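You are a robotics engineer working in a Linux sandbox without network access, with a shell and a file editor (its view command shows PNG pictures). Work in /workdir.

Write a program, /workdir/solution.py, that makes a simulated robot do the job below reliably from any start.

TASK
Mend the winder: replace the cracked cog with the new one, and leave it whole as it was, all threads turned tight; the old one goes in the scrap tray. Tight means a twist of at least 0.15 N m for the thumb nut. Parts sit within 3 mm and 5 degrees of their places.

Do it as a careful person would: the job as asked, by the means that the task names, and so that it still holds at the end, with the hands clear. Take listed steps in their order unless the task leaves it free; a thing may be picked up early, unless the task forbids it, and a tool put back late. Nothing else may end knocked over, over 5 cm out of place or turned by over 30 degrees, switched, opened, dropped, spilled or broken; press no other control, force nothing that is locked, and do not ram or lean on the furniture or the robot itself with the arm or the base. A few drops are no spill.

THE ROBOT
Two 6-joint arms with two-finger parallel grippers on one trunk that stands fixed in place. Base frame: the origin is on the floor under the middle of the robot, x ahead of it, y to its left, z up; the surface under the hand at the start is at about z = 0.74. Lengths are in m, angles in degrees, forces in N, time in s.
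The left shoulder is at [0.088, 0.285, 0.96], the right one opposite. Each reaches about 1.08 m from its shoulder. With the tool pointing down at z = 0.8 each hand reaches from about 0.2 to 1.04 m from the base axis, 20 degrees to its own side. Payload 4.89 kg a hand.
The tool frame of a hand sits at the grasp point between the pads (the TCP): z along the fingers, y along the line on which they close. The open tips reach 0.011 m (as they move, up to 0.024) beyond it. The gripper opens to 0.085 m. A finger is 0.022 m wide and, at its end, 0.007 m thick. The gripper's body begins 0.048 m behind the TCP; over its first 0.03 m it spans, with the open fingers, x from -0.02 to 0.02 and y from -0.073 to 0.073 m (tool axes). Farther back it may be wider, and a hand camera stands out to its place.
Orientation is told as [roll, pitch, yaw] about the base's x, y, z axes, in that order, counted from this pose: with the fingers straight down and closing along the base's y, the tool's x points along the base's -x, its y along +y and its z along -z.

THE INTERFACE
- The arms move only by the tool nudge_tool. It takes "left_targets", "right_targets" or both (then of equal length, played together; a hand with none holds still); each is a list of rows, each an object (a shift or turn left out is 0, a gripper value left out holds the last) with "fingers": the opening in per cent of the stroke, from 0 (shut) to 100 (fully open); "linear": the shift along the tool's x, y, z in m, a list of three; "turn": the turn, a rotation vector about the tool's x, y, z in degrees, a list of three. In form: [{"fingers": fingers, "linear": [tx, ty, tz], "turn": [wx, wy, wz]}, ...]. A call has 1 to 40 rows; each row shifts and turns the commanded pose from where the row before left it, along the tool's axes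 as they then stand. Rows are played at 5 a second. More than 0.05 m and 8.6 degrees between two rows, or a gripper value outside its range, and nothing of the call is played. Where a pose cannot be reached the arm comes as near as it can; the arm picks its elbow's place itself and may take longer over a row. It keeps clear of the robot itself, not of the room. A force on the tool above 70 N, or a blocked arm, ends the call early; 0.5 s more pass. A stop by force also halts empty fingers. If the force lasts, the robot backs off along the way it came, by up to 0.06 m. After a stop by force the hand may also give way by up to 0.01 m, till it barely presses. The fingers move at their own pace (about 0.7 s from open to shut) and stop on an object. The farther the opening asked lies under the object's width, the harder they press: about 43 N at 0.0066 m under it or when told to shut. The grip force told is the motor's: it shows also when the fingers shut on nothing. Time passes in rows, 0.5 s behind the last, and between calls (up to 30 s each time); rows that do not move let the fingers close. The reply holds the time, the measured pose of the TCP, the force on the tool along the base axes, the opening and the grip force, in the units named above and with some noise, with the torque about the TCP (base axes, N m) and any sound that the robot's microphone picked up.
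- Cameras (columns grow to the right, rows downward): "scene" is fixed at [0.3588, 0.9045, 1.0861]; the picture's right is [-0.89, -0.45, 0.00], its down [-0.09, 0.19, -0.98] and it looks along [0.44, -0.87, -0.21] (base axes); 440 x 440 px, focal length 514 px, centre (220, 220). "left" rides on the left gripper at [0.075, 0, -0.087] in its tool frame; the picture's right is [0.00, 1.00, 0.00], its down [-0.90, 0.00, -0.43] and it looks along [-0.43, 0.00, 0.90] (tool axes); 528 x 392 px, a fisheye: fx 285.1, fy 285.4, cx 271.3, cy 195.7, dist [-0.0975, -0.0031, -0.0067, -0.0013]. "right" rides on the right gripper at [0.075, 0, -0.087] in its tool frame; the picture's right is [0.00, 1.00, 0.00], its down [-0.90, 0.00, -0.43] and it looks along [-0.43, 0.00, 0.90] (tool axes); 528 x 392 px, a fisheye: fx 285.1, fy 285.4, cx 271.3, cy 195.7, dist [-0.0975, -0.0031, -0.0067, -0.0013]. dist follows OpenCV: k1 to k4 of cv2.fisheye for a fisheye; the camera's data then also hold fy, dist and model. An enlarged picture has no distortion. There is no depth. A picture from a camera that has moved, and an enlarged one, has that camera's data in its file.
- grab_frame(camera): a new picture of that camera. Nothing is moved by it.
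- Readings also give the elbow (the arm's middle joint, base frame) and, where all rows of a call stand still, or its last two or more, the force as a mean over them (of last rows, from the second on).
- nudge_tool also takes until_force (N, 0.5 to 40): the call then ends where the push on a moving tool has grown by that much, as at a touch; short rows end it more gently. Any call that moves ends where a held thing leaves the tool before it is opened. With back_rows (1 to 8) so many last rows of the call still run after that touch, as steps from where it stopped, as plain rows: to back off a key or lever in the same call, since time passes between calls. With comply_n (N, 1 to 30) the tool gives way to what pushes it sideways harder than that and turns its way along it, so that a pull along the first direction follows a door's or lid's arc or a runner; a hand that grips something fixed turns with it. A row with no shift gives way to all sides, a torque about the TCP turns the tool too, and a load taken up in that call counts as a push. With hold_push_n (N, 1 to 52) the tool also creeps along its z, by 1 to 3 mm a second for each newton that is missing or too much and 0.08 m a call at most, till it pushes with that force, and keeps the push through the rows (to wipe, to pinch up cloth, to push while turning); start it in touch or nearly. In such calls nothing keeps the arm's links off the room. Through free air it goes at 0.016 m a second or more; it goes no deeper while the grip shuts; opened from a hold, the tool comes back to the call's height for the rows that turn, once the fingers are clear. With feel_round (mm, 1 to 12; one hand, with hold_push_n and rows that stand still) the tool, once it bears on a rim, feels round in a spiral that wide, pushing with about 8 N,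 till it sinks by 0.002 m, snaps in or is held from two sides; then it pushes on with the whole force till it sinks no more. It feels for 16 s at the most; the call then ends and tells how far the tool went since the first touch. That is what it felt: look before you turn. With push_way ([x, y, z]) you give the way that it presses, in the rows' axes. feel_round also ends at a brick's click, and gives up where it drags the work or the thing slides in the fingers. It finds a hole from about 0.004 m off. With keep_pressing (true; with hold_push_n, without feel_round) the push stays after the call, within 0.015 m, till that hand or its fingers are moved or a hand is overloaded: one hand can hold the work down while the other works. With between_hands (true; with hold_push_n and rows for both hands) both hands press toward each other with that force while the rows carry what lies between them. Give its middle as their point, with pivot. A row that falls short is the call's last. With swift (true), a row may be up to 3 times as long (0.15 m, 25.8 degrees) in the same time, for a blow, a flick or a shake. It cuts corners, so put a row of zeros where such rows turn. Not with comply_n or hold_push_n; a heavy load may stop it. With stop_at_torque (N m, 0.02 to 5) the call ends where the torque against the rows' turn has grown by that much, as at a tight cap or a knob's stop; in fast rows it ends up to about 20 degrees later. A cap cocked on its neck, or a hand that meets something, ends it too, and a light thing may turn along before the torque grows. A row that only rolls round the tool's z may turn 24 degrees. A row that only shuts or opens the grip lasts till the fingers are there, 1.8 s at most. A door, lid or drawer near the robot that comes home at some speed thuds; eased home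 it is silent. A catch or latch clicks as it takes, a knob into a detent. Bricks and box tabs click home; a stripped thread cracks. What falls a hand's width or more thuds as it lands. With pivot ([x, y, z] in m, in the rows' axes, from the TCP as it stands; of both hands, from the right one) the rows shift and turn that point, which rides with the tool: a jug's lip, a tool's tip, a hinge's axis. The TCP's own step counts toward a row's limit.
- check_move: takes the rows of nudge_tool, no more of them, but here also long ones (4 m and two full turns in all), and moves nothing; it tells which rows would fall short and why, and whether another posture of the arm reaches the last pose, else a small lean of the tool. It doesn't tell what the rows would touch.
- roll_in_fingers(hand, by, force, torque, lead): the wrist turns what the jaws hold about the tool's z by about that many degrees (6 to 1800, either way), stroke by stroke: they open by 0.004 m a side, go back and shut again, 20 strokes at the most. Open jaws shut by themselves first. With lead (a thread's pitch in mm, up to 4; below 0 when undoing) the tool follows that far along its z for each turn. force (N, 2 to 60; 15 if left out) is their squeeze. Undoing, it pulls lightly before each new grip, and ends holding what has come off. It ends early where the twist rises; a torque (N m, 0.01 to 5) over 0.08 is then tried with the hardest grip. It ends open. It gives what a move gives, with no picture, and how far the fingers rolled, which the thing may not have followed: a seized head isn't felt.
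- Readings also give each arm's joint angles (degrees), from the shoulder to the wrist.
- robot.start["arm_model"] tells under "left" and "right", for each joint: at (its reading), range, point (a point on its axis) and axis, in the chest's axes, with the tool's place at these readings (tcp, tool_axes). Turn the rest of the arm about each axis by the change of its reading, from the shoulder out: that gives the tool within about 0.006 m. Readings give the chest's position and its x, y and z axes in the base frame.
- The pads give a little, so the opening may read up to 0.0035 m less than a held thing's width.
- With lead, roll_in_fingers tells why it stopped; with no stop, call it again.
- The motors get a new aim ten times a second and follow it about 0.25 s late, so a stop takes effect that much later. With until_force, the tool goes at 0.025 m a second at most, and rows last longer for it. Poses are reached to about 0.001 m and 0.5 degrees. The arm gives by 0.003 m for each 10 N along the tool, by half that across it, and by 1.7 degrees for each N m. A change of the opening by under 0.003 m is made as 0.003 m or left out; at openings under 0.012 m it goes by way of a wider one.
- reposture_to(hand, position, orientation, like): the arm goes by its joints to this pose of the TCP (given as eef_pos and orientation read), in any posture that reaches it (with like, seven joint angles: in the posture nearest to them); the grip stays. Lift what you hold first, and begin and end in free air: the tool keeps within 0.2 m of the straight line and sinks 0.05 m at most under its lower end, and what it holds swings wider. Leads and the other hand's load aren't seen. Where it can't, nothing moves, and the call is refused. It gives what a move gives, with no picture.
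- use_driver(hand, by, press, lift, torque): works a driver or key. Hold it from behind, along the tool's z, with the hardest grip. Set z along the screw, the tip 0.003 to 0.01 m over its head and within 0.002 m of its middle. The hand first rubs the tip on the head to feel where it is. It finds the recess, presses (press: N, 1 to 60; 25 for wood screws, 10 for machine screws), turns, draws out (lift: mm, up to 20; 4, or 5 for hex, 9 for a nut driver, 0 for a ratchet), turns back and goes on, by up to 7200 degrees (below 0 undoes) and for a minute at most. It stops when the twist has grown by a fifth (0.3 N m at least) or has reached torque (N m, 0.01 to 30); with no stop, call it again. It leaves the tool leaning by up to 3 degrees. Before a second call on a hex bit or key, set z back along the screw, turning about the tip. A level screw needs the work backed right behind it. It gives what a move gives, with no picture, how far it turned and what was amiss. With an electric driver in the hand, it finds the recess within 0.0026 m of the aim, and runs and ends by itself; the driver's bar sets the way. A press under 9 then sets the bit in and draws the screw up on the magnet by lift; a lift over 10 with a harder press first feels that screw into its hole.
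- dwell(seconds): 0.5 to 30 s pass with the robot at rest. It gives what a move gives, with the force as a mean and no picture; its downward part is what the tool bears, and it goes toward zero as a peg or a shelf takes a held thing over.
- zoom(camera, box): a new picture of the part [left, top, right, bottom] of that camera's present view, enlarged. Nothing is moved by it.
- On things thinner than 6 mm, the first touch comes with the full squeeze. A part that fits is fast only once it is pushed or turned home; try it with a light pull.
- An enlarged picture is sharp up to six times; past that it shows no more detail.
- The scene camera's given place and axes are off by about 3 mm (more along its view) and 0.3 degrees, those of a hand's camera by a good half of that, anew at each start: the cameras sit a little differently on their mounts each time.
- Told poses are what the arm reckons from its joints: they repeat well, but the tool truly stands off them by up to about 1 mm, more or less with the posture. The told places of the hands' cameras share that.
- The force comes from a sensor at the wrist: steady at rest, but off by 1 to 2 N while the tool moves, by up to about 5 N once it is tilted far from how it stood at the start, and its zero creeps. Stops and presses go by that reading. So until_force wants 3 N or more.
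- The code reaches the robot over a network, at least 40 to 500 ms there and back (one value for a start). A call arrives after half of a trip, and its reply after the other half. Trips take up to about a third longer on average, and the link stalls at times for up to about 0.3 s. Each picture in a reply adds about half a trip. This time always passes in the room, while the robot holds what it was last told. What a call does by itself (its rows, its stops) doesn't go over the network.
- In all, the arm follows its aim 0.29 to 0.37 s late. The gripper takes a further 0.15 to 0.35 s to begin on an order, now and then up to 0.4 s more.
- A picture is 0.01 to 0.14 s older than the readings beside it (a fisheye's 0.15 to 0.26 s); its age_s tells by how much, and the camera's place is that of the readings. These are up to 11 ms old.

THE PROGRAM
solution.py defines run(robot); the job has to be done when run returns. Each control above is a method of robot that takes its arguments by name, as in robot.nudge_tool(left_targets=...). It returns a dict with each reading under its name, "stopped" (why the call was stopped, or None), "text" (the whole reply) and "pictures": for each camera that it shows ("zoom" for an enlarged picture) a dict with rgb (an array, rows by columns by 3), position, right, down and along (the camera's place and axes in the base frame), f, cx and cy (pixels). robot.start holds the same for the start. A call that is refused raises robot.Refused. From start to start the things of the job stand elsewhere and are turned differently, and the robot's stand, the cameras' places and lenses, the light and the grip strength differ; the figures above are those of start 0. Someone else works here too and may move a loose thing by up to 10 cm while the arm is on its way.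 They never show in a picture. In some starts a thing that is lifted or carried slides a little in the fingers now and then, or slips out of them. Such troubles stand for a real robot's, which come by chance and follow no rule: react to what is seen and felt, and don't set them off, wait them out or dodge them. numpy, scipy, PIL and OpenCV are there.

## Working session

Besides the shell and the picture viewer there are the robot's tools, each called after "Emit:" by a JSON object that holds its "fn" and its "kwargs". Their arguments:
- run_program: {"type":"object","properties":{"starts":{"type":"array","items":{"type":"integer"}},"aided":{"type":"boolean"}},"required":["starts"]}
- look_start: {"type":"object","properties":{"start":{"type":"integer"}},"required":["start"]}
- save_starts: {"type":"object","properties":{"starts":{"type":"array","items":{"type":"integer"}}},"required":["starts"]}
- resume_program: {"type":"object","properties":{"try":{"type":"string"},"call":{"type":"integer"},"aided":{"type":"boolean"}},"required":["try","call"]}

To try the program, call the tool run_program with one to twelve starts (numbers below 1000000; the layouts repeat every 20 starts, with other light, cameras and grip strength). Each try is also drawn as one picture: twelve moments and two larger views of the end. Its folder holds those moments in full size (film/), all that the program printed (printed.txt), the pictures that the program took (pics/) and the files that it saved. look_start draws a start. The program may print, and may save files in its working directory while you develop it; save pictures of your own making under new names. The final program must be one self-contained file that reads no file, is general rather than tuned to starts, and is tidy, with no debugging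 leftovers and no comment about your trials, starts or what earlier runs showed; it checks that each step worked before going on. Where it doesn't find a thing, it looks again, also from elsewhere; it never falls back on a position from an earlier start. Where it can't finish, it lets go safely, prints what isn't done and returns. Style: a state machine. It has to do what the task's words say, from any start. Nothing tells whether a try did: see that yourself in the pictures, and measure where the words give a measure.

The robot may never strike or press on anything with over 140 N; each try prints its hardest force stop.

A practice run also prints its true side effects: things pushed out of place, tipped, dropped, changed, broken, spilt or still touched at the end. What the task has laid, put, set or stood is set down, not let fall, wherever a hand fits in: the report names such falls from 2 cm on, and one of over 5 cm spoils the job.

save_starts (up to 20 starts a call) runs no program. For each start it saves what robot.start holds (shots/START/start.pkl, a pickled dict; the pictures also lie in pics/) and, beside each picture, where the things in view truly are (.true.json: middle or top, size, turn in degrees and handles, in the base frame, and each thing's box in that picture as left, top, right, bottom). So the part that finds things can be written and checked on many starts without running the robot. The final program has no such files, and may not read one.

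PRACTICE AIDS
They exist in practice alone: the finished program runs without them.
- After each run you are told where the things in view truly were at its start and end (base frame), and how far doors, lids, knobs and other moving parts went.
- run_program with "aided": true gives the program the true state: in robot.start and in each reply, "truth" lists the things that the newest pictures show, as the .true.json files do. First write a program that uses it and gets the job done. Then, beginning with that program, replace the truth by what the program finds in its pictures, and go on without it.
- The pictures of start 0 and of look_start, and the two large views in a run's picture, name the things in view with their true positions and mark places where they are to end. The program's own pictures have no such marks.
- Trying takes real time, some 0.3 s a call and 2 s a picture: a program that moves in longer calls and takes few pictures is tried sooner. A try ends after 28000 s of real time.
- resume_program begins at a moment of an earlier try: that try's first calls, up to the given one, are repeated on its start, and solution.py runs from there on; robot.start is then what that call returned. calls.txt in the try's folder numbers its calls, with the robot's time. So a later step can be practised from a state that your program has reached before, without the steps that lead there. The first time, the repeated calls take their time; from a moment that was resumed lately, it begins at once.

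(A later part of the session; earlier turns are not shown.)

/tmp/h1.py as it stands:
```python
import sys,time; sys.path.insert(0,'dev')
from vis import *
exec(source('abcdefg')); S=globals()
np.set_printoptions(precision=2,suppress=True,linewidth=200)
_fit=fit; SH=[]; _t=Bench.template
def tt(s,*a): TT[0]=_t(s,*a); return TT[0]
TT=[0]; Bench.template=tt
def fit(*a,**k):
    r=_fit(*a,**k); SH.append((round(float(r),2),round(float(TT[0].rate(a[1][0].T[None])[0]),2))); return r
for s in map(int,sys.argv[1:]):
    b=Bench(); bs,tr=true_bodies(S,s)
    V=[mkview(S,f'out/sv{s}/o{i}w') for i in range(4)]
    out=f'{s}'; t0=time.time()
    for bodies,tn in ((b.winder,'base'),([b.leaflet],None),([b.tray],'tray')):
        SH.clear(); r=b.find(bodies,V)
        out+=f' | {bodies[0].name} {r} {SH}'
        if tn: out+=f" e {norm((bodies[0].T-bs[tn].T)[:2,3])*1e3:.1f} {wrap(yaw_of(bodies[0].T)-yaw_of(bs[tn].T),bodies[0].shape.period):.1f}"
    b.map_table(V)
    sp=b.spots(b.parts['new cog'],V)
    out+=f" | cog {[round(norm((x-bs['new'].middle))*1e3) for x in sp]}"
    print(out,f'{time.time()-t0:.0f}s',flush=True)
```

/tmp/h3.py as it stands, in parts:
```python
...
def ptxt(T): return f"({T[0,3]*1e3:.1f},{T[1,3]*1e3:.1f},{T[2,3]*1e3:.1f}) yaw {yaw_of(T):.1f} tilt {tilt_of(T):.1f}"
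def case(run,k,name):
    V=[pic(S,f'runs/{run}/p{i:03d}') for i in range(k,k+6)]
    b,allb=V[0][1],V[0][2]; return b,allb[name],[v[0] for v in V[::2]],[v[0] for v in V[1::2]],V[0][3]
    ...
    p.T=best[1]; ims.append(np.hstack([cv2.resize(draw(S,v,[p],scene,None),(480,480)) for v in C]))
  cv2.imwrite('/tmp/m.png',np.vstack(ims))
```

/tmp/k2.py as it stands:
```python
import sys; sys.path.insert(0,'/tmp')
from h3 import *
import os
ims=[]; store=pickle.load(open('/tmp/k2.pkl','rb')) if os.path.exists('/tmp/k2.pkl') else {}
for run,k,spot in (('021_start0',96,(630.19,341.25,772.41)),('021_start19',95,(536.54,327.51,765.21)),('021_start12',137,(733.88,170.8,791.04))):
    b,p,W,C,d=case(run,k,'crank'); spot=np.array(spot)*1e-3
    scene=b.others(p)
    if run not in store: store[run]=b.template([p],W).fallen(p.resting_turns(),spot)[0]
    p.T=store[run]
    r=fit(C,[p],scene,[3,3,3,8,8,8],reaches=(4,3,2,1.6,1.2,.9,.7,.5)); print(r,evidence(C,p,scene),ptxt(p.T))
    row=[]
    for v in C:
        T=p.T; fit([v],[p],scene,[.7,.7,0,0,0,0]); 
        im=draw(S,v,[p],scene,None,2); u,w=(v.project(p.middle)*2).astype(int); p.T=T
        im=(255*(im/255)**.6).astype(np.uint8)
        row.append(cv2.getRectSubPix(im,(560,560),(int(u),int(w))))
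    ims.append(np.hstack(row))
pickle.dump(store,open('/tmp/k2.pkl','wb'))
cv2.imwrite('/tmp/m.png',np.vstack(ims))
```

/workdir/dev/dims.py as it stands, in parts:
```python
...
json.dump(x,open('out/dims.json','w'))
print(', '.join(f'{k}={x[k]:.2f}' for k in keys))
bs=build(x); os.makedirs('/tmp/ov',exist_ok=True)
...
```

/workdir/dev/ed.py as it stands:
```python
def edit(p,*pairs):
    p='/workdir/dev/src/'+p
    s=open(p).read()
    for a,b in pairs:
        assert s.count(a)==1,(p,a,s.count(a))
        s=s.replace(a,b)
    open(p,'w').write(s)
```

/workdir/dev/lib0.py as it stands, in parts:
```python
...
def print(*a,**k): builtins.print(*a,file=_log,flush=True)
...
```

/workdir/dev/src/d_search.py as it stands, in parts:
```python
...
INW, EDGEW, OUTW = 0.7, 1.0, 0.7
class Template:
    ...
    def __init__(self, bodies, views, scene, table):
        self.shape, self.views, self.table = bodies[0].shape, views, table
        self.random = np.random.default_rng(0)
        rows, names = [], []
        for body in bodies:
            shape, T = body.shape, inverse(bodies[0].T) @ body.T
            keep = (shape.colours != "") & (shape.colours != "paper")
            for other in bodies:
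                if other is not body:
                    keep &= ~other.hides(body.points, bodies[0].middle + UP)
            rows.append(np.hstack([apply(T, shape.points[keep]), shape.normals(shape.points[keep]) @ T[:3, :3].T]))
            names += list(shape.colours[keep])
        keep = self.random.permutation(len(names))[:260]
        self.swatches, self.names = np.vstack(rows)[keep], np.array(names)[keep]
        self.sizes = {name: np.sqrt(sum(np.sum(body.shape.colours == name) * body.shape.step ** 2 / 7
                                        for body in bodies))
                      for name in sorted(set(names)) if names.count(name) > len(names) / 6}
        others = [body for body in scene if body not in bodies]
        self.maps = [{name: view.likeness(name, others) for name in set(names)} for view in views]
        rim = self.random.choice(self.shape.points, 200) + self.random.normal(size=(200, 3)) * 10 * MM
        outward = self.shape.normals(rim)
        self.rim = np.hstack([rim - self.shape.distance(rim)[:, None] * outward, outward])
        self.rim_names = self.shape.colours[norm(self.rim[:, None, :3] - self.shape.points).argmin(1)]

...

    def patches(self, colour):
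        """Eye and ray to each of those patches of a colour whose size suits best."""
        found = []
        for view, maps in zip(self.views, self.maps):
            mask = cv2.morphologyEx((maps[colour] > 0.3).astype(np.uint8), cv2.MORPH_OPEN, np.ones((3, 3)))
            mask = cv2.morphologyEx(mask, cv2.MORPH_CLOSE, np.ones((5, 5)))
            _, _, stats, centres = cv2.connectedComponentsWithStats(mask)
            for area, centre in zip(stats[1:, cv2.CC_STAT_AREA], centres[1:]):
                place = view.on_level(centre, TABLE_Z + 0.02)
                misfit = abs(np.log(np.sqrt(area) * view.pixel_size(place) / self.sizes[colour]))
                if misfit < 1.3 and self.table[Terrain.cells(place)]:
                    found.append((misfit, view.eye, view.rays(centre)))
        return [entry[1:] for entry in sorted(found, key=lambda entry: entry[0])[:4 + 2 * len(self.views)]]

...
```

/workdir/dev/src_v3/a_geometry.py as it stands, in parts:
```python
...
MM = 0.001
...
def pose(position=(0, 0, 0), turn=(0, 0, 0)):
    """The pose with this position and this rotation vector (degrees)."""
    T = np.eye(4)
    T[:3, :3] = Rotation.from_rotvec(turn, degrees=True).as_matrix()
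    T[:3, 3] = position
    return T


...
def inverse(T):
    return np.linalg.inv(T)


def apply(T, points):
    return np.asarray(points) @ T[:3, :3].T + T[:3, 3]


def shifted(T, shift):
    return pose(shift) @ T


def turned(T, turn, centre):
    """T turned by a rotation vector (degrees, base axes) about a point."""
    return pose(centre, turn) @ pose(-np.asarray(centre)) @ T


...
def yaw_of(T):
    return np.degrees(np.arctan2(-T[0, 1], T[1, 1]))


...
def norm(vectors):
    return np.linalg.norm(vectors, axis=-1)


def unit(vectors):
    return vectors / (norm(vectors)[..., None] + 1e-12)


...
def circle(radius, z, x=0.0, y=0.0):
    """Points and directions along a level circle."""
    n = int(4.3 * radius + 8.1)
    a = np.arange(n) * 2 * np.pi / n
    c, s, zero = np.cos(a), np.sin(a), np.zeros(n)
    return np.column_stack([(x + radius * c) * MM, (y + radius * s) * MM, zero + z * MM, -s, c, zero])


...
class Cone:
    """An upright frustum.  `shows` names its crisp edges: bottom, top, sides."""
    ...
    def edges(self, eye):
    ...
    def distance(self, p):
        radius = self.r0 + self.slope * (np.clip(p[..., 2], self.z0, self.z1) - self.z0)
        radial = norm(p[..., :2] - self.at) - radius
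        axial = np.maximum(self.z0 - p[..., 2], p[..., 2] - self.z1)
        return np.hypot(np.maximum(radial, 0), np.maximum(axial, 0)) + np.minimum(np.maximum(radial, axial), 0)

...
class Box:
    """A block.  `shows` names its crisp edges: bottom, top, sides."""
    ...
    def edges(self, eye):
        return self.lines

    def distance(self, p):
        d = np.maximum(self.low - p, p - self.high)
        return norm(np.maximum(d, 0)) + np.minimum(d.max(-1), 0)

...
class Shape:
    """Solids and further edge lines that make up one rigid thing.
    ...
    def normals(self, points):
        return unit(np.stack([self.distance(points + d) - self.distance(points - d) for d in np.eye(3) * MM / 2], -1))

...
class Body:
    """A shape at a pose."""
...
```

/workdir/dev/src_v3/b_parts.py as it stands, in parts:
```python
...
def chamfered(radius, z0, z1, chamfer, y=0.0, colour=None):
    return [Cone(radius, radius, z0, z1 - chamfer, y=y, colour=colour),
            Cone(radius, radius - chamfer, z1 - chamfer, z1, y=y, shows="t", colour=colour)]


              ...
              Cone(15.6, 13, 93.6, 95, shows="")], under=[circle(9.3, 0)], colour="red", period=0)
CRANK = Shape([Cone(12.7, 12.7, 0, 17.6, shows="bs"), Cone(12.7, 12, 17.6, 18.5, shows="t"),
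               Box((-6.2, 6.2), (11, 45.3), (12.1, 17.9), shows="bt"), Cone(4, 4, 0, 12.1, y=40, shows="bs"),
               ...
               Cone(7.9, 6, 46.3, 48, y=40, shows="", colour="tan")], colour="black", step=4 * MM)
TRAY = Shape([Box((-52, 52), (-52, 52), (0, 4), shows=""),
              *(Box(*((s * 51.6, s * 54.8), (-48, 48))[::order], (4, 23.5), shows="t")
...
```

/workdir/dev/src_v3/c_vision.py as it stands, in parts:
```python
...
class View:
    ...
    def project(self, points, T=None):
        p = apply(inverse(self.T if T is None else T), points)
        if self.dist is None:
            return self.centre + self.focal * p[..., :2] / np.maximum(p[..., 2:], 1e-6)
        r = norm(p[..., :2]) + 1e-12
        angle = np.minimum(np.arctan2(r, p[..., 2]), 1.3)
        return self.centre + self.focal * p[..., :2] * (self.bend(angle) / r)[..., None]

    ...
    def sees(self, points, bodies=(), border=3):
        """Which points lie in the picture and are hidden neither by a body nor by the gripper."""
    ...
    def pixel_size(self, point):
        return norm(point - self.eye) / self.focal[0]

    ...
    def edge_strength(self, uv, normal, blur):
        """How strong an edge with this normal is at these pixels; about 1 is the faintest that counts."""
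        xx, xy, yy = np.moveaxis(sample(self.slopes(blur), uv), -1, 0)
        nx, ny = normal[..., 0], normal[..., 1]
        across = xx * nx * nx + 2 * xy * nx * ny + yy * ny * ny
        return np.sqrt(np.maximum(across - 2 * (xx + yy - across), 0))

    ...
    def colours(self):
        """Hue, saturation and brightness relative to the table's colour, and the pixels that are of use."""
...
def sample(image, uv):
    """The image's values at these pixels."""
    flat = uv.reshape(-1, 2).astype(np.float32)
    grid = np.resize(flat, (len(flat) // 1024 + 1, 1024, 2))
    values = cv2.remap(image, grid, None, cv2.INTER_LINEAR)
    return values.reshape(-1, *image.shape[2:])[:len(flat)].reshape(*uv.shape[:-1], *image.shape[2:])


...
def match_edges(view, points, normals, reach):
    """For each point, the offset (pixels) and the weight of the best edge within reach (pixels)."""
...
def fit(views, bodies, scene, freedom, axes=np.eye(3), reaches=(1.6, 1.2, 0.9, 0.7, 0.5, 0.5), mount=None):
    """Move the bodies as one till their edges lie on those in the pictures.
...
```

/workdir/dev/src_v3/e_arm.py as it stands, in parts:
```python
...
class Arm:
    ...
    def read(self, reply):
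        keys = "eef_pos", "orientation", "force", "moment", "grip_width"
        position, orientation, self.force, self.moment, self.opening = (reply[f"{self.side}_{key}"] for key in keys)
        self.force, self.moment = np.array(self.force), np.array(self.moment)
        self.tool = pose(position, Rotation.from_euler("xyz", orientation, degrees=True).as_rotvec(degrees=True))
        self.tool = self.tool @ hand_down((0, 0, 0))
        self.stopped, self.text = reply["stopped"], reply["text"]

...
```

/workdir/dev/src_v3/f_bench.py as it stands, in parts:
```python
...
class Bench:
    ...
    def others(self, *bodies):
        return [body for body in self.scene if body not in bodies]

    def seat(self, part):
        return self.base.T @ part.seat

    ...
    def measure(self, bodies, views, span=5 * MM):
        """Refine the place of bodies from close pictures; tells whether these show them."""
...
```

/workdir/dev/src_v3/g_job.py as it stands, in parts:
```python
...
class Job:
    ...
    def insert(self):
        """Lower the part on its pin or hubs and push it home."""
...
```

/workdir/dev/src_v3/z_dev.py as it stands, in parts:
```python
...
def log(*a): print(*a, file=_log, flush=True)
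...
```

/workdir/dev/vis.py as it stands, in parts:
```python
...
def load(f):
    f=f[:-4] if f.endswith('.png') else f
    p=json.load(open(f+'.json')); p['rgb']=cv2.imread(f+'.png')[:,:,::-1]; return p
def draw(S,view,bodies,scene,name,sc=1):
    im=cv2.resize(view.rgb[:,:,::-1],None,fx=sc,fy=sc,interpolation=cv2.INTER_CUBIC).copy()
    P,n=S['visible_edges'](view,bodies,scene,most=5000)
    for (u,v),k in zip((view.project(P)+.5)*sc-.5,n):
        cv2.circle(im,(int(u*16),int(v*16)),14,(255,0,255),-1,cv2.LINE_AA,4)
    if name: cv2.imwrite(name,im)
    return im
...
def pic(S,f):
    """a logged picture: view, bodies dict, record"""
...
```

```bash
cd /workdir; export OMP_NUM_THREADS=1 OPENBLAS_NUM_THREADS=1; cat > /tmp/k3.py <<'E'
import sys,re; sys.path.insert(0,'/tmp')
from h3 import *
from types import SimpleNamespace as NS
store=pickle.load(open('/tmp/k2.pkl','rb'))
D=dict(hr=12.7,hz=17.3,tr=12,tz=18,gz=12,bore=9.3,aw=6,al=45.5,az0=12,az1=18,fr=4,fz=1,fr0=3,ky=40,n0=4.9,n1=7.9,nz1=27,nz2=46.3,nt=6,nz3=48,b0=.3)
class Lite(Shape):
    def __init__(s,so,li,un): s.solids,s.lines,s.under=so,li,un; s.middle=np.array([0,.0175,.024]); s.radius=.045
_c=circle
def circ(r,z,x=0.,y=0.):
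    n=40 if r>8.5 else 24; a=np.arange(n)*2*np.pi/n; c,s,zero=np.cos(a),np.sin(a),np.zeros(n)
    return np.column_stack([(x+r*c)*MM,(y+r*s)*MM,zero+z*MM,-s,c,zero])
import h3; h3.S['circle']=circ
def shape(d):
    d=NS(**d)
    return Lite([Cone(d.hr,d.hr,d.b0,d.hz,shows='bs'),Cone(d.hr,d.tr,d.hz,d.tz,shows='t'),Box((-d.aw,d.aw),(11,d.al),(d.az0,d.az1),shows='bts'),
      Cone(d.fr0,d.fr,0,d.fz,y=d.ky,shows='b'),Cone(d.fr,d.fr,d.fz,12,y=d.ky,shows='s'),Cone(d.n0,d.n1,18,d.nz1,y=d.ky,shows='bs'),Cone(d.n1,d.n1,d.nz1,d.nz2,y=d.ky,shows='ts'),Cone(d.n1,d.nt,d.nz2,d.nz3,y=d.ky,shows='t')],[],[circ(d.bore,0)])
cases=[]
for run,k in (('021_start0',96),('021_start19',95),('021_start12',137)):
    b,p,W,C,d=case(run,k,'crank'); p.T=store[run]; fit(C,[p],b.others(p),[3,3,3,8,8,8],reaches=(4,3,2,1.6,1.2))
    cases.append([C,p.T,b.others(p),[3,3,3,5,5,5]])
for s in (4,5,7,8):
    for l in open(f'runs/021_start{s}/log.txt'):
        m=re.match(r'\s+measure crank (p\d+) True',l)
        if m:
            v,b,allb,d=pic(S,f'runs/021_start{s}/{m[1]}'); p=allb['crank']; b.measure([p],[v]); cases.append([[v],p.T,b.others(p),[3,3,.2,.1,.1,3]])
keys=list(D); x=dict(D); n=len(keys)
for reach in (2,1.5,1.2,1,.8,.7,.6,.5,.5):
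    shs=[shape(x)]+[shape({**x,k:x[k]+1e-4}) for k in keys]
    H=np.eye(n)/.7**2; g=np.array([(D[k]-x[k])/.7**2 for k in keys]); loc=[]; res=[]
    for c in cases:
        V,T,scene,fr=c; m=6+2*len(V); Hc=np.diag(np.r_[np.zeros(n),np.array(fr,float)**-2,np.full(2*len(V),.3**-2)]); gc=np.zeros(n+m); body=Body('c',shs[0],T)
        for i,v in enumerate(V):
            eye=apply(inverse(T),v.eye); E=shs[0].edges(eye); P=apply(T,E[:,:3]); A=E[:,3:]@T[:3,:3].T
            s=v.sees(P,[body]+scene)&(abs((unit(P-v.eye)*A).sum(1))<.97); P=P[s];A=A[s]; uv=v.project(P); nn=unit(v.project(P+1e-4*A)-uv)[:,::-1]*[1,-1]
            size=v.pixel_size(body.middle)/MM; win=max(reach/size,1.5+reach); off,w=match_edges(v,P,nn,win); res.append(np.mean((w>0)&(abs(off)<max(.35/size,.9))))
            J=np.zeros((len(P),n+m))
            for j in range(n):
                Q=shs[j+1].edges(eye)
                if len(Q)==len(s): J[:,j]=((v.project(apply(T,Q[s,:3]))-uv)*nn).sum(1)/1e-4
            for j,e in enumerate(np.eye(6)*1e-3): J[:,n+j]=((v.project(apply(shifted(turned(np.eye(4),e[3:],body.middle),e[:3]*MM),P))-uv)*nn).sum(1)/1e-3
            for j in range(2): J[:,n+6+2*i+j]=((v.project(P,v.T@pose(np.eye(3)[j]*1e-6))-uv)*nn).sum(1)/1e-3
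            J[abs(J)>100]=0; w=w/(1+(2*off/win)**2)**2/max(.35/size,1)**2*(3 if len(V)>1 else 1)
            Hc+=J.T@(J*w[:,None]); gc+=J.T@(off*w)
        K=np.linalg.inv(Hc[n:,n:]); H+=Hc[:n,:n]-Hc[:n,n:]@K@Hc[n:,:n]; g+=gc[:n]-Hc[:n,n:]@K@gc[n:]; loc.append((K,Hc[n:,:n],gc[n:],body.middle))
    st=np.linalg.solve(H,g)
    for k,s_ in zip(keys,st): x[k]+=s_
    for c,(K,B,gc,mid) in zip(cases,loc):
        e=K@(gc-B@st); c[1]=shifted(turned(c[1],e[3:6],mid),e[:3]*MM)
        for i,v in enumerate(c[0]): v.T=v.T@pose([*e[6+2*i:8+2*i]*MM,0])
    print(reach,np.round(res[:9],2),np.mean(res[9:]).round(2))
print(', '.join(f'{k}={x[k]:.2f}' for k in keys))
ims=[]
for V,T,scene,fr in cases[:3]:
    p=Body('c',shape(x),T); print(ptxt(T),[((inverse(v.told)@v.T)[:3,3]*1e3) for v in V])
    ims.append(np.hstack([cv2.getRectSubPix((255*(draw(S,v,[p],scene,None,1.6)/255)**.6).astype(np.uint8),(450,450),tuple((v.project(p.middle)*1.6).astype(int).tolist())) for v in V]))
cv2.imwrite('/tmp/m.png',np.vstack(ims))
E
python3 /tmp/k3.py
```

```text
2 [0.31 0.43 0.29 0.43 0.56 0.44 0.38 0.35 0.28] 0.49
1.5 [0.52 0.5  0.45 0.53 0.79 0.62 0.59 0.44 0.35] 0.6
1.2 [0.57 0.65 0.6  0.57 0.8  0.73 0.7  0.51 0.42] 0.68
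1 [0.6  0.74 0.67 0.58 0.81 0.74 0.79 0.58 0.44] 0.72
0.8 [0.62 0.78 0.73 0.6  0.81 0.74 0.81 0.66 0.45] 0.73
0.7 [0.63 0.81 0.76 0.63 0.8  0.83 0.8  0.69 0.47] 0.73
0.6 [0.66 0.82 0.76 0.65 0.8  0.85 0.8  0.69 0.5 ] 0.73
0.5 [0.65 0.82 0.77 0.64 0.8  0.84 0.81 0.68 0.52] 0.73
0.5 [0.65 0.83 0.76 0.66 0.8  0.82 0.81 0.69 0.58] 0.74
hr=12.61, hz=17.30, tr=12.66, tz=17.71, gz=12.00, bore=9.12, aw=6.42, al=45.04, az0=11.17, az1=17.18, fr=4.15, fz=1.00, fr0=2.97, ky=40.03, n0=5.19, n1=7.97, nz1=25.87, nz2=46.19, nt=6.63, nz3=47.66, b0=-0.09
(636.6,320.9,783.7) yaw 92.1 tilt 91.5 [array([ 1.16,  0.17, -1.63]), array([ 0.9 ,  0.38, -1.63]), array([ 0.85,  0.55, -1.63])]
(544.5,300.0,752.7) yaw -17.2 tilt 90.6 [array([ 2.06, -2.17, -1.98]), array([ 2.58, -2.12, -1.98]), array([ 2.62, -1.88, -1.98])]
(748.0,156.8,803.6) yaw 89.5 tilt 115.5 [array([0.71, 0.53, 0.42]), array([0.83, 0.51, 0.42]), array([0.96, 0.48, 0.42])]
```

View /tmp/m.png

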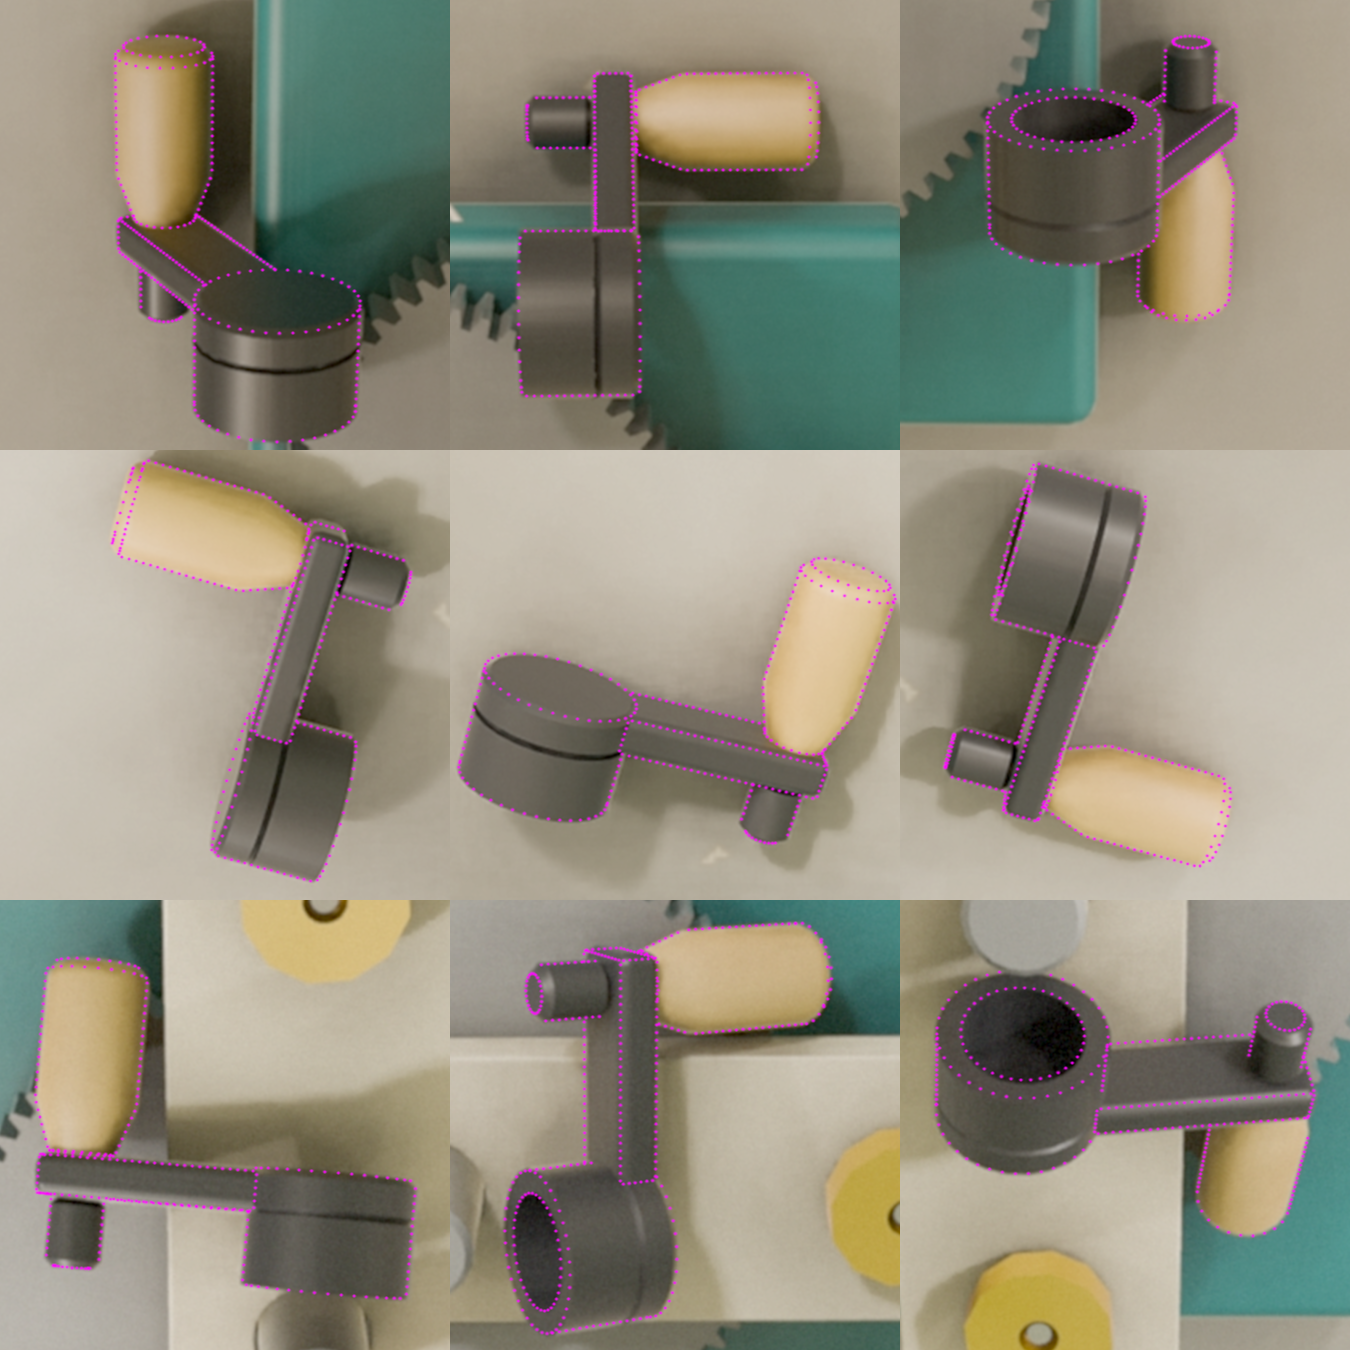

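```bash
cd /workdir; export OMP_NUM_THREADS=1 OPENBLAS_NUM_THREADS=1; cat > /tmp/k4.py <<'E'
import sys,re; sys.path.insert(0,'/tmp')
from h3 import *
R=[]
for s in (4,5,7,8,14,15,17,18,1):
    for l in open(f'runs/021_start{s}/log.txt'):
        m=re.match(r'\s+measure crank (p\d+) True',l)
        if m:
            v,b,allb,d=pic(S,f'runs/021_start{s}/{m[1]}'); p=allb['crank']; b.measure([p],[v]); sh=fit([v],[p],b.scene,[1,1,0,0,0,1],reaches=(.5,))
            off=inverse(b.seat(p))@p.T
            R.append([sh,p.seated,*(off[:2,3]*1e3),yaw_of(off)])
R=np.array(R); print(R[:,0].mean(),R[:,0].min()); q=R[R[:,1]>0][:,2:]; print(q.mean(0),q.std(0))
E
python3 /tmp/k4.py; python3 - <<'E'
s=open('dev/src/b_parts.py').read()
a=s.index('CRANK = Shape'); b=s.index('TRAY = Shape')
s=s[:a]+'''CRANK = Shape([Cone(12.65, 12.65, 0, 17.3, shows="bs"), Cone(12.65, 12.3, 17.3, 18, shows="t"),
               Box((-6.3, 6.3), (11, 45.2), (11.4, 17.4), shows="bt"),
               Cone(3, 4.1, 0, 1, y=40, shows="b"), Cone(4.1, 4.1, 1, 11.4, y=40, shows="s"),
               Cone(5, 8, 17.4, 26, y=40, shows="bs", colour="tan"), *chamfered(8, 26, 47.8, 1.5, 40, "tan")],
              under=[circle(9.1, 0)], colour="black", step=4 * MM)
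'''+s[b:]
s=s.replace('''*chamfered(8, 26, 47.8, 1.5, 40, "tan")]''','''Cone(8, 8, 26, 46.2, y=40, shows="ts", colour="tan"), Cone(8, 6.5, 46.2, 47.8, y=40, shows="t", colour="tan")]''')
open('dev/src/b_parts.py','w').write(s)
E
python3 /tmp/k4.py; python3 /tmp/k2.py
```

```text
0.7936468233600787 0.6681818181818182
[-0.04 -0.34 -0.26] [0.32 0.4  0.39]
0.6961813901944804 0.5855513307984791
[ 0.   -0.37 -0.28] [0.31 0.42 0.42]
0.5158415841584159 (np.float64(308.0), np.float64(0.6049504950495049)) (637.1,320.3,784.5) yaw 92.6 tilt 91.1
0.6205533596837944 (np.float64(415.61976744186046), np.float64(0.7098814274574561)) (545.1,299.4,752.5) yaw -17.1 tilt 89.5
0.46200607902735563 (np.float64(265.3006116207951), np.float64(0.5687949459177255)) (748.5,155.8,801.7) yaw 88.6 tilt 115.3
```

```bash
cd /workdir; export OMP_NUM_THREADS=1 OPENBLAS_NUM_THREADS=1; (python3 /tmp/h1.py 0 1 2 3 4 5 6 7 8 9 > /tmp/a.txt 2>&1 &  python3 /tmp/h1.py 10 11 12 13 14 15 16 17 18 19 > /tmp/b.txt 2>&1; wait); cat /tmp/a.txt /tmp/b.txt | cut -c1-330
```

```text
0 | winder True [(0.5, 0.83)] e 1.3 0.1 | leaflet True [(0.66, 0.49), (0.17, 0.56), (0.67, 0.49)] | tray True [(0.39, 1.12), (0.46, 0.02), (0.37, 0.19), (0.35, -0.08)] e 2.6 -0.8 | cog [280, 5, 360] 48s
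1 | winder True [(0.57, 0.7), (0.35, 0.19), (0.12, 0.1), (0.13, 0.08)] e 1.6 -0.0 | leaflet True [(0.95, 0.83), (0.85, 0.83)] | tray True [(0.42, 1.12), (0.51, 0.05), (0.21, -0.04)] e 0.9 -0.5 | cog [5, 311, 266, 227, 298] 54s
2 | winder True [(0.71, 0.81), (0.14, 0.01), (0.13, 0.05)] e 1.8 0.1 | leaflet True [(0.86, 0.56), (0.19, 0.19), (0.18, 0.16)] | tray True [(0.6, 1.04), (0.48, -0.05), (0.46, 0.07)] e 0.6 0.1 | cog [9, 678, 488, 1032, 494, 334, 969, 1066, 527] 54s
3 | winder True [(0.55, 0.88), (0.2, 0.13), (0.21, 0.13)] e 1.8 0.1 | leaflet True [(0.07, 0.38), (0.52, 0.55), (0.08, 0.37)] | tray True [(0.47, 0.93), (0.29, 0.32), (0.43, 0.02), (0.28, 0.29)] e 5.5 -1.1 | cog [6, 245, 228, 267, 341] 50s
4 | winder True [(0.46, 0.88)] e 2.6 -0.0 | leaflet False [(0.1, 0.5), (0.12, 0.38), (0.09, 0.32)] | tray True [(0.48, 0.81), (0.33, 0.26), (0.36, 0.27), (0.24, 0.23)] e 3.0 0.3 | cog [338, 385, 5, 355, 527, 410] 46s
5 | winder True [(0.68, 0.86), (0.09, 0.05), (0.08, 0.08), (0.14, 0.08)] e 0.6 0.1 | leaflet True [(0.97, 0.73), (0.1, 0.26), (0.1, 0.37)] | tray True [(0.46, 1.06), (0.49, 0.01), (0.33, 0.15), (0.3, 0.18)] e 1.6 -1.0 | cog [5, 602, 563, 705, 760, 810, 265, 816, 859] 52s
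6 | winder True [(0.64, 0.87), (0.34, 0.2), (0.15, 0.08), (0.14, 0.1)] e 2.7 -0.0 | leaflet True [(0.97, 0.76), (0.09, 0.42), (0.11, 0.55)] | tray True [(0.5, 1.0), (0.24, 0.14), (0.46, -0.08), (0.7, 0.04)] e 1.5 -0.1 | cog [8, 616, 273, 573, 987, 894, 1047, 376] 51s
7 | winder True [(0.48, 0.89), (0.19, 0.08), (0.15, -0.01)] e 3.2 0.0 | leaflet True [(0.38, 0.49), (0.11, 0.25), (0.1, 0.17)] | tray True [(0.47, 0.83), (0.39, 0.2), (0.52, 0.16), (0.48, 0.14)] e 7.4 -1.9 | cog [4, 485, 640, 499, 621] 45s
8 | winder True [(0.65, 0.78)] e 0.7 0.1 | leaflet False [(0.08, 0.28), (0.2, 0.23), (0.09, 0.41)] | tray True [(0.52, 0.98), (0.28, 0.18), (0.33, 0.17), (0.5, 0.04)] e 3.3 -0.5 | cog [368, 7, 387, 410, 350] 43s
9 | winder True [(0.58, 0.89), (0.37, 0.16)] e 1.7 -0.1 | leaflet False [(0.08, 0.35), (0.13, 0.37), (0.13, 0.44)] | tray True [(0.6, 0.97), (0.24, 0.22), (0.25, 0.22), (0.52, -0.02)] e 4.9 -0.9 | cog [2, 183, 303, 232] 45s
10 | winder True [(0.73, 0.83), (0.15, 0.13), (0.19, 0.15)] e 1.8 -0.1 | leaflet True [(0.96, 0.65), (0.29, 0.26), (0.13, 0.4)] | tray True [(0.55, 1.23), (0.15, 0.05), (0.34, -0.03)] e 1.9 -0.6 | cog [1, 332, 851, 781, 758, 737, 901, 849] 52s
11 | winder True [(0.55, 0.85), (0.27, 0.22)] e 2.5 -0.0 | leaflet False [(0.08, 0.36), (0.92, 0.17), (0.07, 0.28)] | tray True [(0.47, 1.02), (0.31, 0.26), (0.29, 0.24), (0.25, 0.06)] e 1.1 -1.2 | cog [543, 6, 432, 399, 416] 47s
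12 | winder True [(0.5, 0.86), (0.23, 0.21)] e 3.8 0.2 | leaflet True [(0.9, 0.57), (0.13, 0.43), (0.16, 0.21)] | tray True [(0.49, 1.11), (0.29, 0.25), (0.26, 0.25), (0.42, -0.03)] e 2.1 -0.7 | cog [7, 409, 281, 224, 307, 704] 48s
13 | winder True [(0.66, 0.81), (0.13, 0.14), (0.18, 0.13)] e 2.1 0.1 | leaflet True [(0.98, 0.69), (0.98, 0.69), (0.13, 0.3)] | tray True [(0.52, 0.68), (0.27, -0.1), (0.38, -0.01)] e 3.6 0.3 | cog [2, 322, 351, 309, 284] 52s
14 | winder True [(0.61, 0.92), (0.12, 0.09), (0.17, 0.05)] e 2.5 -0.0 | leaflet True [(0.54, 0.55), (0.12, 0.56), (0.81, 0.6)] | tray True [(0.53, 0.94), (0.5, 0.01), (0.26, 0.22), (0.36, 0.18)] e 1.2 -0.9 | cog [4, 274, 316, 247, 341, 284] 51s
15 | winder True [(0.52, 0.86), (0.12, -0.02)] e 2.0 0.2 | leaflet True [(0.8, 0.67), (0.8, 0.67)] | tray True [(0.49, 0.9), (0.56, -0.0), (0.44, -0.08), (0.6, 0.08)] e 9.8 -0.6 | cog [5, 633, 614, 739, 647, 685, 770] 43s
16 | winder True [(0.62, 0.9), (0.29, 0.29), (0.14, 0.02)] e 4.1 0.1 | leaflet True [(0.89, 0.64), (0.18, 0.54), (0.17, 0.5)] | tray True [(0.56, 0.89), (0.3, -0.07), (0.64, 0.07), (0.27, 0.01)] e 5.7 -0.5 | cog [460, 431, 2, 154, 522, 398, 614] 48s
17 | winder True [(0.62, 0.86), (0.14, 0.09)] e 1.7 0.1 | leaflet True [(0.2, 0.16), (0.69, 0.43), (0.14, 0.38)] | tray True [(0.36, 1.16), (0.45, -0.02), (0.19, -0.11)] e 1.4 -0.2 | cog [168, 3, 201, 146] 46s
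18 | winder True [(0.62, 0.91), (0.17, -0.1), (0.18, 0.0)] e 2.9 0.0 | leaflet True [(0.83, 0.67), (0.15, 0.14), (0.15, 0.35)] | tray True [(0.53, 0.81), (0.38, 0.22), (0.4, 0.17), (0.26, 0.05)] e 4.0 -1.1 | cog [5, 401, 646, 696, 762, 340] 45s
19 | winder True [(0.65, 0.78), (0.26, 0.08), (0.15, -0.02)] e 3.0 0.0 | leaflet True [(0.98, 0.66), (0.16, 0.58), (0.22, 0.28)] | tray True [(0.47, 1.08), (0.51, -0.03), (0.37, -0.04)] e 2.6 -0.6 | cog [9, 164, 158, 751, 823, 865, 188, 480] 48s
```

```bash
cd /workdir; export OMP_NUM_THREADS=1 OPENBLAS_NUM_THREADS=1; python3 - <<'E'
s=open('dev/src/d_search.py').read()
a=s.index('        rim = self.random.choice'); b=s.index('    def patches(')
s=s[:a]+'''        rim = self.random.normal(self.random.choice(self.shape.points, 400), self.shape.radius / 3)
        outward = self.shape.normals(rim)
        self.rim = np.hstack([rim - self.shape.distance(rim)[:, None] * outward, outward])
        self.rim_names = self.shape.colours[[norm(self.shape.points - point).argmin() for point in self.rim[:, :3]]]

    def rate(self, poses, blur=1.5 * MM):
        """About 1 for a pose that suits the pictures, 0 for one out of sight and less for a wrong one.

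        The bodies' colours should show within their outline and not beyond it, with an edge in between.
        """
        turn, shift = poses[:, :3, :3].transpose(0, 2, 1), poses[:, None, :3, 3]
        points, merit = self.swatches[:, :3] @ turn + shift, 0
        for view, maps in zip(self.views, self.maps):
            eyes = ((view.eye - shift) @ poses[:, :3, :3])[:, 0]
            facing, grazing = (eyes @ rows[:, 3:].T - (rows[:, :3] * rows[:, 3:]).sum(1)
                               for rows in (self.swatches, self.rim))
            outline = np.argpartition(abs(grazing), 70)[:, :70]
            rim, outward = self.rim[outline, :3] @ turn + shift, self.rim[outline, 3:] @ turn
            within, edge, beyond = (view.project(p) for p in (points, rim, rim + (2 * blur + MM) * outward))
            strength = view.edge_strength(edge, unit(beyond - edge), blur / view.pixel_size(poses[0, :3, 3]))
            merit += EDGEW * (strength / (strength + 4) * sample(view.colours()[3].astype(np.uint8), edge)).mean(1)
            for name, likeness in maps.items():
                merit += INW * np.average((self.names == name) * sample(likeness, within), 1, np.maximum(facing, 1e-9))
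                merit -= OUTW * ((self.rim_names[outline] == name) * np.maximum(sample(likeness, beyond), 0)).mean(1)
        return merit / len(self.views)

'''+s[b:]
open('dev/src/d_search.py','w').write(s)
import sys; sys.path.insert(0,'dev')
from ed import edit
edit('b_parts.py',('Cone(8, 8, 26, 46.2, y=40, shows="ts", colour="tan"), Cone(8, 6.5, 46.2, 47.8, y=40, shows="t", colour="tan")]','\n               Cone(8, 8, 26, 46.2, y=40, shows="ts", colour="tan"),\n               Cone(8, 6.5, 46.2, 47.8, y=40, shows="", colour="tan")]'),('colour="tan"), \n','colour="tan"),\n'),('Cone(12.65, 12.3, 17.3, 18,','Cone(12.65, 12, 17.3, 18.1,'))
E
python3 /tmp/k4.py; python3 /tmp/k2.py; (python3 /tmp/h1.py 0 1 2 3 4 5 6 7 8 9 > /tmp/a.txt 2>&1 &  python3 /tmp/h1.py 10 11 12 13 14 15 16 17 18 19 > /tmp/b.txt 2>&1; wait); cat /tmp/a.txt /tmp/b.txt | sed 's/[(),]//g' | cut -c1-330
```

```text
0.7617274465998058 0.6169154228855721
[-0.03 -0.4  -0.36] [0.31 0.43 0.42]
0.49242424242424243 (np.float64(247.17712418300647), np.float64(0.5654963739881917)) (637.3,320.3,784.7) yaw 92.3 tilt 90.6
0.6196120689655172 (np.float64(401.8296167247386), np.float64(0.732539953417372)) (545.1,299.4,752.4) yaw -17.1 tilt 89.3
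0.46405919661733613 (np.float64(268.5), np.float64(0.5841269841269842)) (748.4,155.9,801.8) yaw 88.6 tilt 115.2
0 | winder True [0.49 0.76] e 1.2 0.1 | leaflet True [0.9 0.38] | tray True [0.39 1.1 0.45 0.03 0.15 0.12] e 2.6 -0.6 | cog [7 370 332 419 402 816] 22s
1 | winder True [0.56 0.7] e 1.6 0.0 | leaflet True [0.95 0.42] | tray True [0.42 1.1 0.53 0.08 0.35 0.0] e 0.8 -0.7 | cog [5 329 231 285 901] 26s
2 | winder True [0.72 0.81] e 1.8 0.1 | leaflet True [0.86 0.42] | tray True [0.6 0.91 0.61 0.02 0.46 0.05] e 0.6 0.0 | cog [7 449 700 644 1031 985 491 523] 26s
3 | winder True [0.54 0.77 0.22 0.04 0.2 0.05] e 1.7 0.1 | leaflet False [0.87 0.22 0.65 0.19 0.63 0.19] | tray True [0.46 0.94 0.34 0.23 0.31 0.17 0.29 0.03] e 5.4 -0.8 | cog [9 423 453 243 273 394] 29s
4 | winder True [0.47 0.81] e 2.6 -0.1 | leaflet False [0.82 0.3 0.58 0.25 0.57 0.25] | tray True [0.48 0.78 0.38 0.16 0.32 0.17] e 3.0 0.0 | cog [340 384 5 316 513 411] 25s
5 | winder True [0.68 0.83 0.21 0.04] e 0.7 0.1 | leaflet True [0.97 0.5] | tray True [0.46 0.99 0.5 0.04 0.44 0.09] e 1.7 -0.9 | cog [8 602 697 766 266 419 866] 29s
6 | winder True [0.65 0.87] e 2.7 -0.0 | leaflet True [0.97 0.48] | tray True [0.5 0.89 0.51 0.03 0.62 0.06] e 1.4 -0.1 | cog [10 626 272 561 980 919 1053 372] 26s
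7 | winder True [0.48 0.85] e 3.2 0.0 | leaflet True [0.87 0.4] | tray True [0.46 0.78 0.44 0.15 0.55 0.11] e 7.3 -1.3 | cog [4 485 641 620 490] 25s
8 | winder True [0.66 0.76 0.16 -0.03] e 0.7 0.1 | leaflet True [0.97 0.34] | tray True [0.5 0.95 0.29 0.11 0.37 0.1 0.31 0.06] e 3.4 -0.3 | cog [9 958 132 413 1011 473 492] 27s
9 | winder True [0.58 0.82] e 1.7 -0.1 | leaflet False [0.96 0.16 0.96 0.16] | tray True [0.6 0.96 0.24 0.22 0.24 0.22] e 4.9 -0.9 | cog [3 182 300 301 229 354] 25s
10 | winder True [0.72 0.81 0.17 0.02] e 1.8 -0.1 | leaflet True [0.96 0.44] | tray True [0.55 1.19 0.3 0.01 0.35 0.01] e 1.9 -0.6 | cog [3 829 702 333 785 890 329] 25s
11 | winder True [0.55 0.82] e 2.5 -0.0 | leaflet False [0.92 0.19 0.67 0.15] | tray True [0.47 0.95 0.35 0.23 0.29 0.21 0.22 -0.02] e 1.1 -1.2 | cog [539 8 434 388 449 415 469] 24s
12 | winder True [0.51 0.82 0.14 -0.05] e 3.8 0.1 | leaflet True [0.9 0.4 0.54 0.26] | tray True [0.49 1.07 0.27 0.21 0.32 0.2 0.39 -0.03] e 2.1 -0.6 | cog [8 377 52 264 229 438] 27s
13 | winder True [0.66 0.79] e 2.1 0.1 | leaflet True [0.98 0.48] | tray True [0.52 0.67 0.62 0.07 0.36 -0.02] e 3.5 0.3 | cog [7 320 331 358 313] 25s
14 | winder True [0.6 0.78] e 2.5 -0.0 | leaflet True [0.81 0.43] | tray True [0.53 0.91 0.36 0.18 0.34 0.2 0.4 0.02] e 1.2 -0.8 | cog [6 273 304 250 277 343 628] 27s
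15 | winder True [0.52 0.81] e 2.0 0.2 | leaflet True [0.8 0.41 0.56 0.33] | tray True [0.49 0.77 0.58 0.12 0.62 0.02] e 9.6 -0.3 | cog [5 635 608 721 622 667 797 750] 25s
16 | winder True [0.62 0.85 0.17 0.09 0.21 -0.05] e 4.1 0.1 | leaflet True [0.89 0.37] | tray True [0.56 0.85 0.68 0.09 0.61 0.08 0.6 0.08] e 5.7 -0.6 | cog [9 447 153 612 399 543 377] 27s
17 | winder True [0.61 0.82] e 1.8 0.1 | leaflet True [0.95 0.4] | tray True [0.38 1.18 0.37 0.16 0.34 -0.0 0.35 0.11] e 1.5 -0.2 | cog [2 732 688 617 264 589 232] 26s
18 | winder True [0.62 0.86 0.4 0.29 0.18 0.03] e 3.0 0.0 | leaflet True [0.83 0.33] | tray True [0.54 0.83 0.52 0.13 0.4 0.11 0.35 0.07] e 4.1 -1.0 | cog [5 403 619 724 767 334] 28s
19 | winder True [0.64 0.8 0.11 0.1] e 3.0 0.0 | leaflet True [0.98 0.44 0.63 0.34] | tray True [0.47 1.09 0.29 0.03 0.32 0.0] e 2.6 -0.6 | cog [5 162 151 823 759 857 188 400 494] 26s
```

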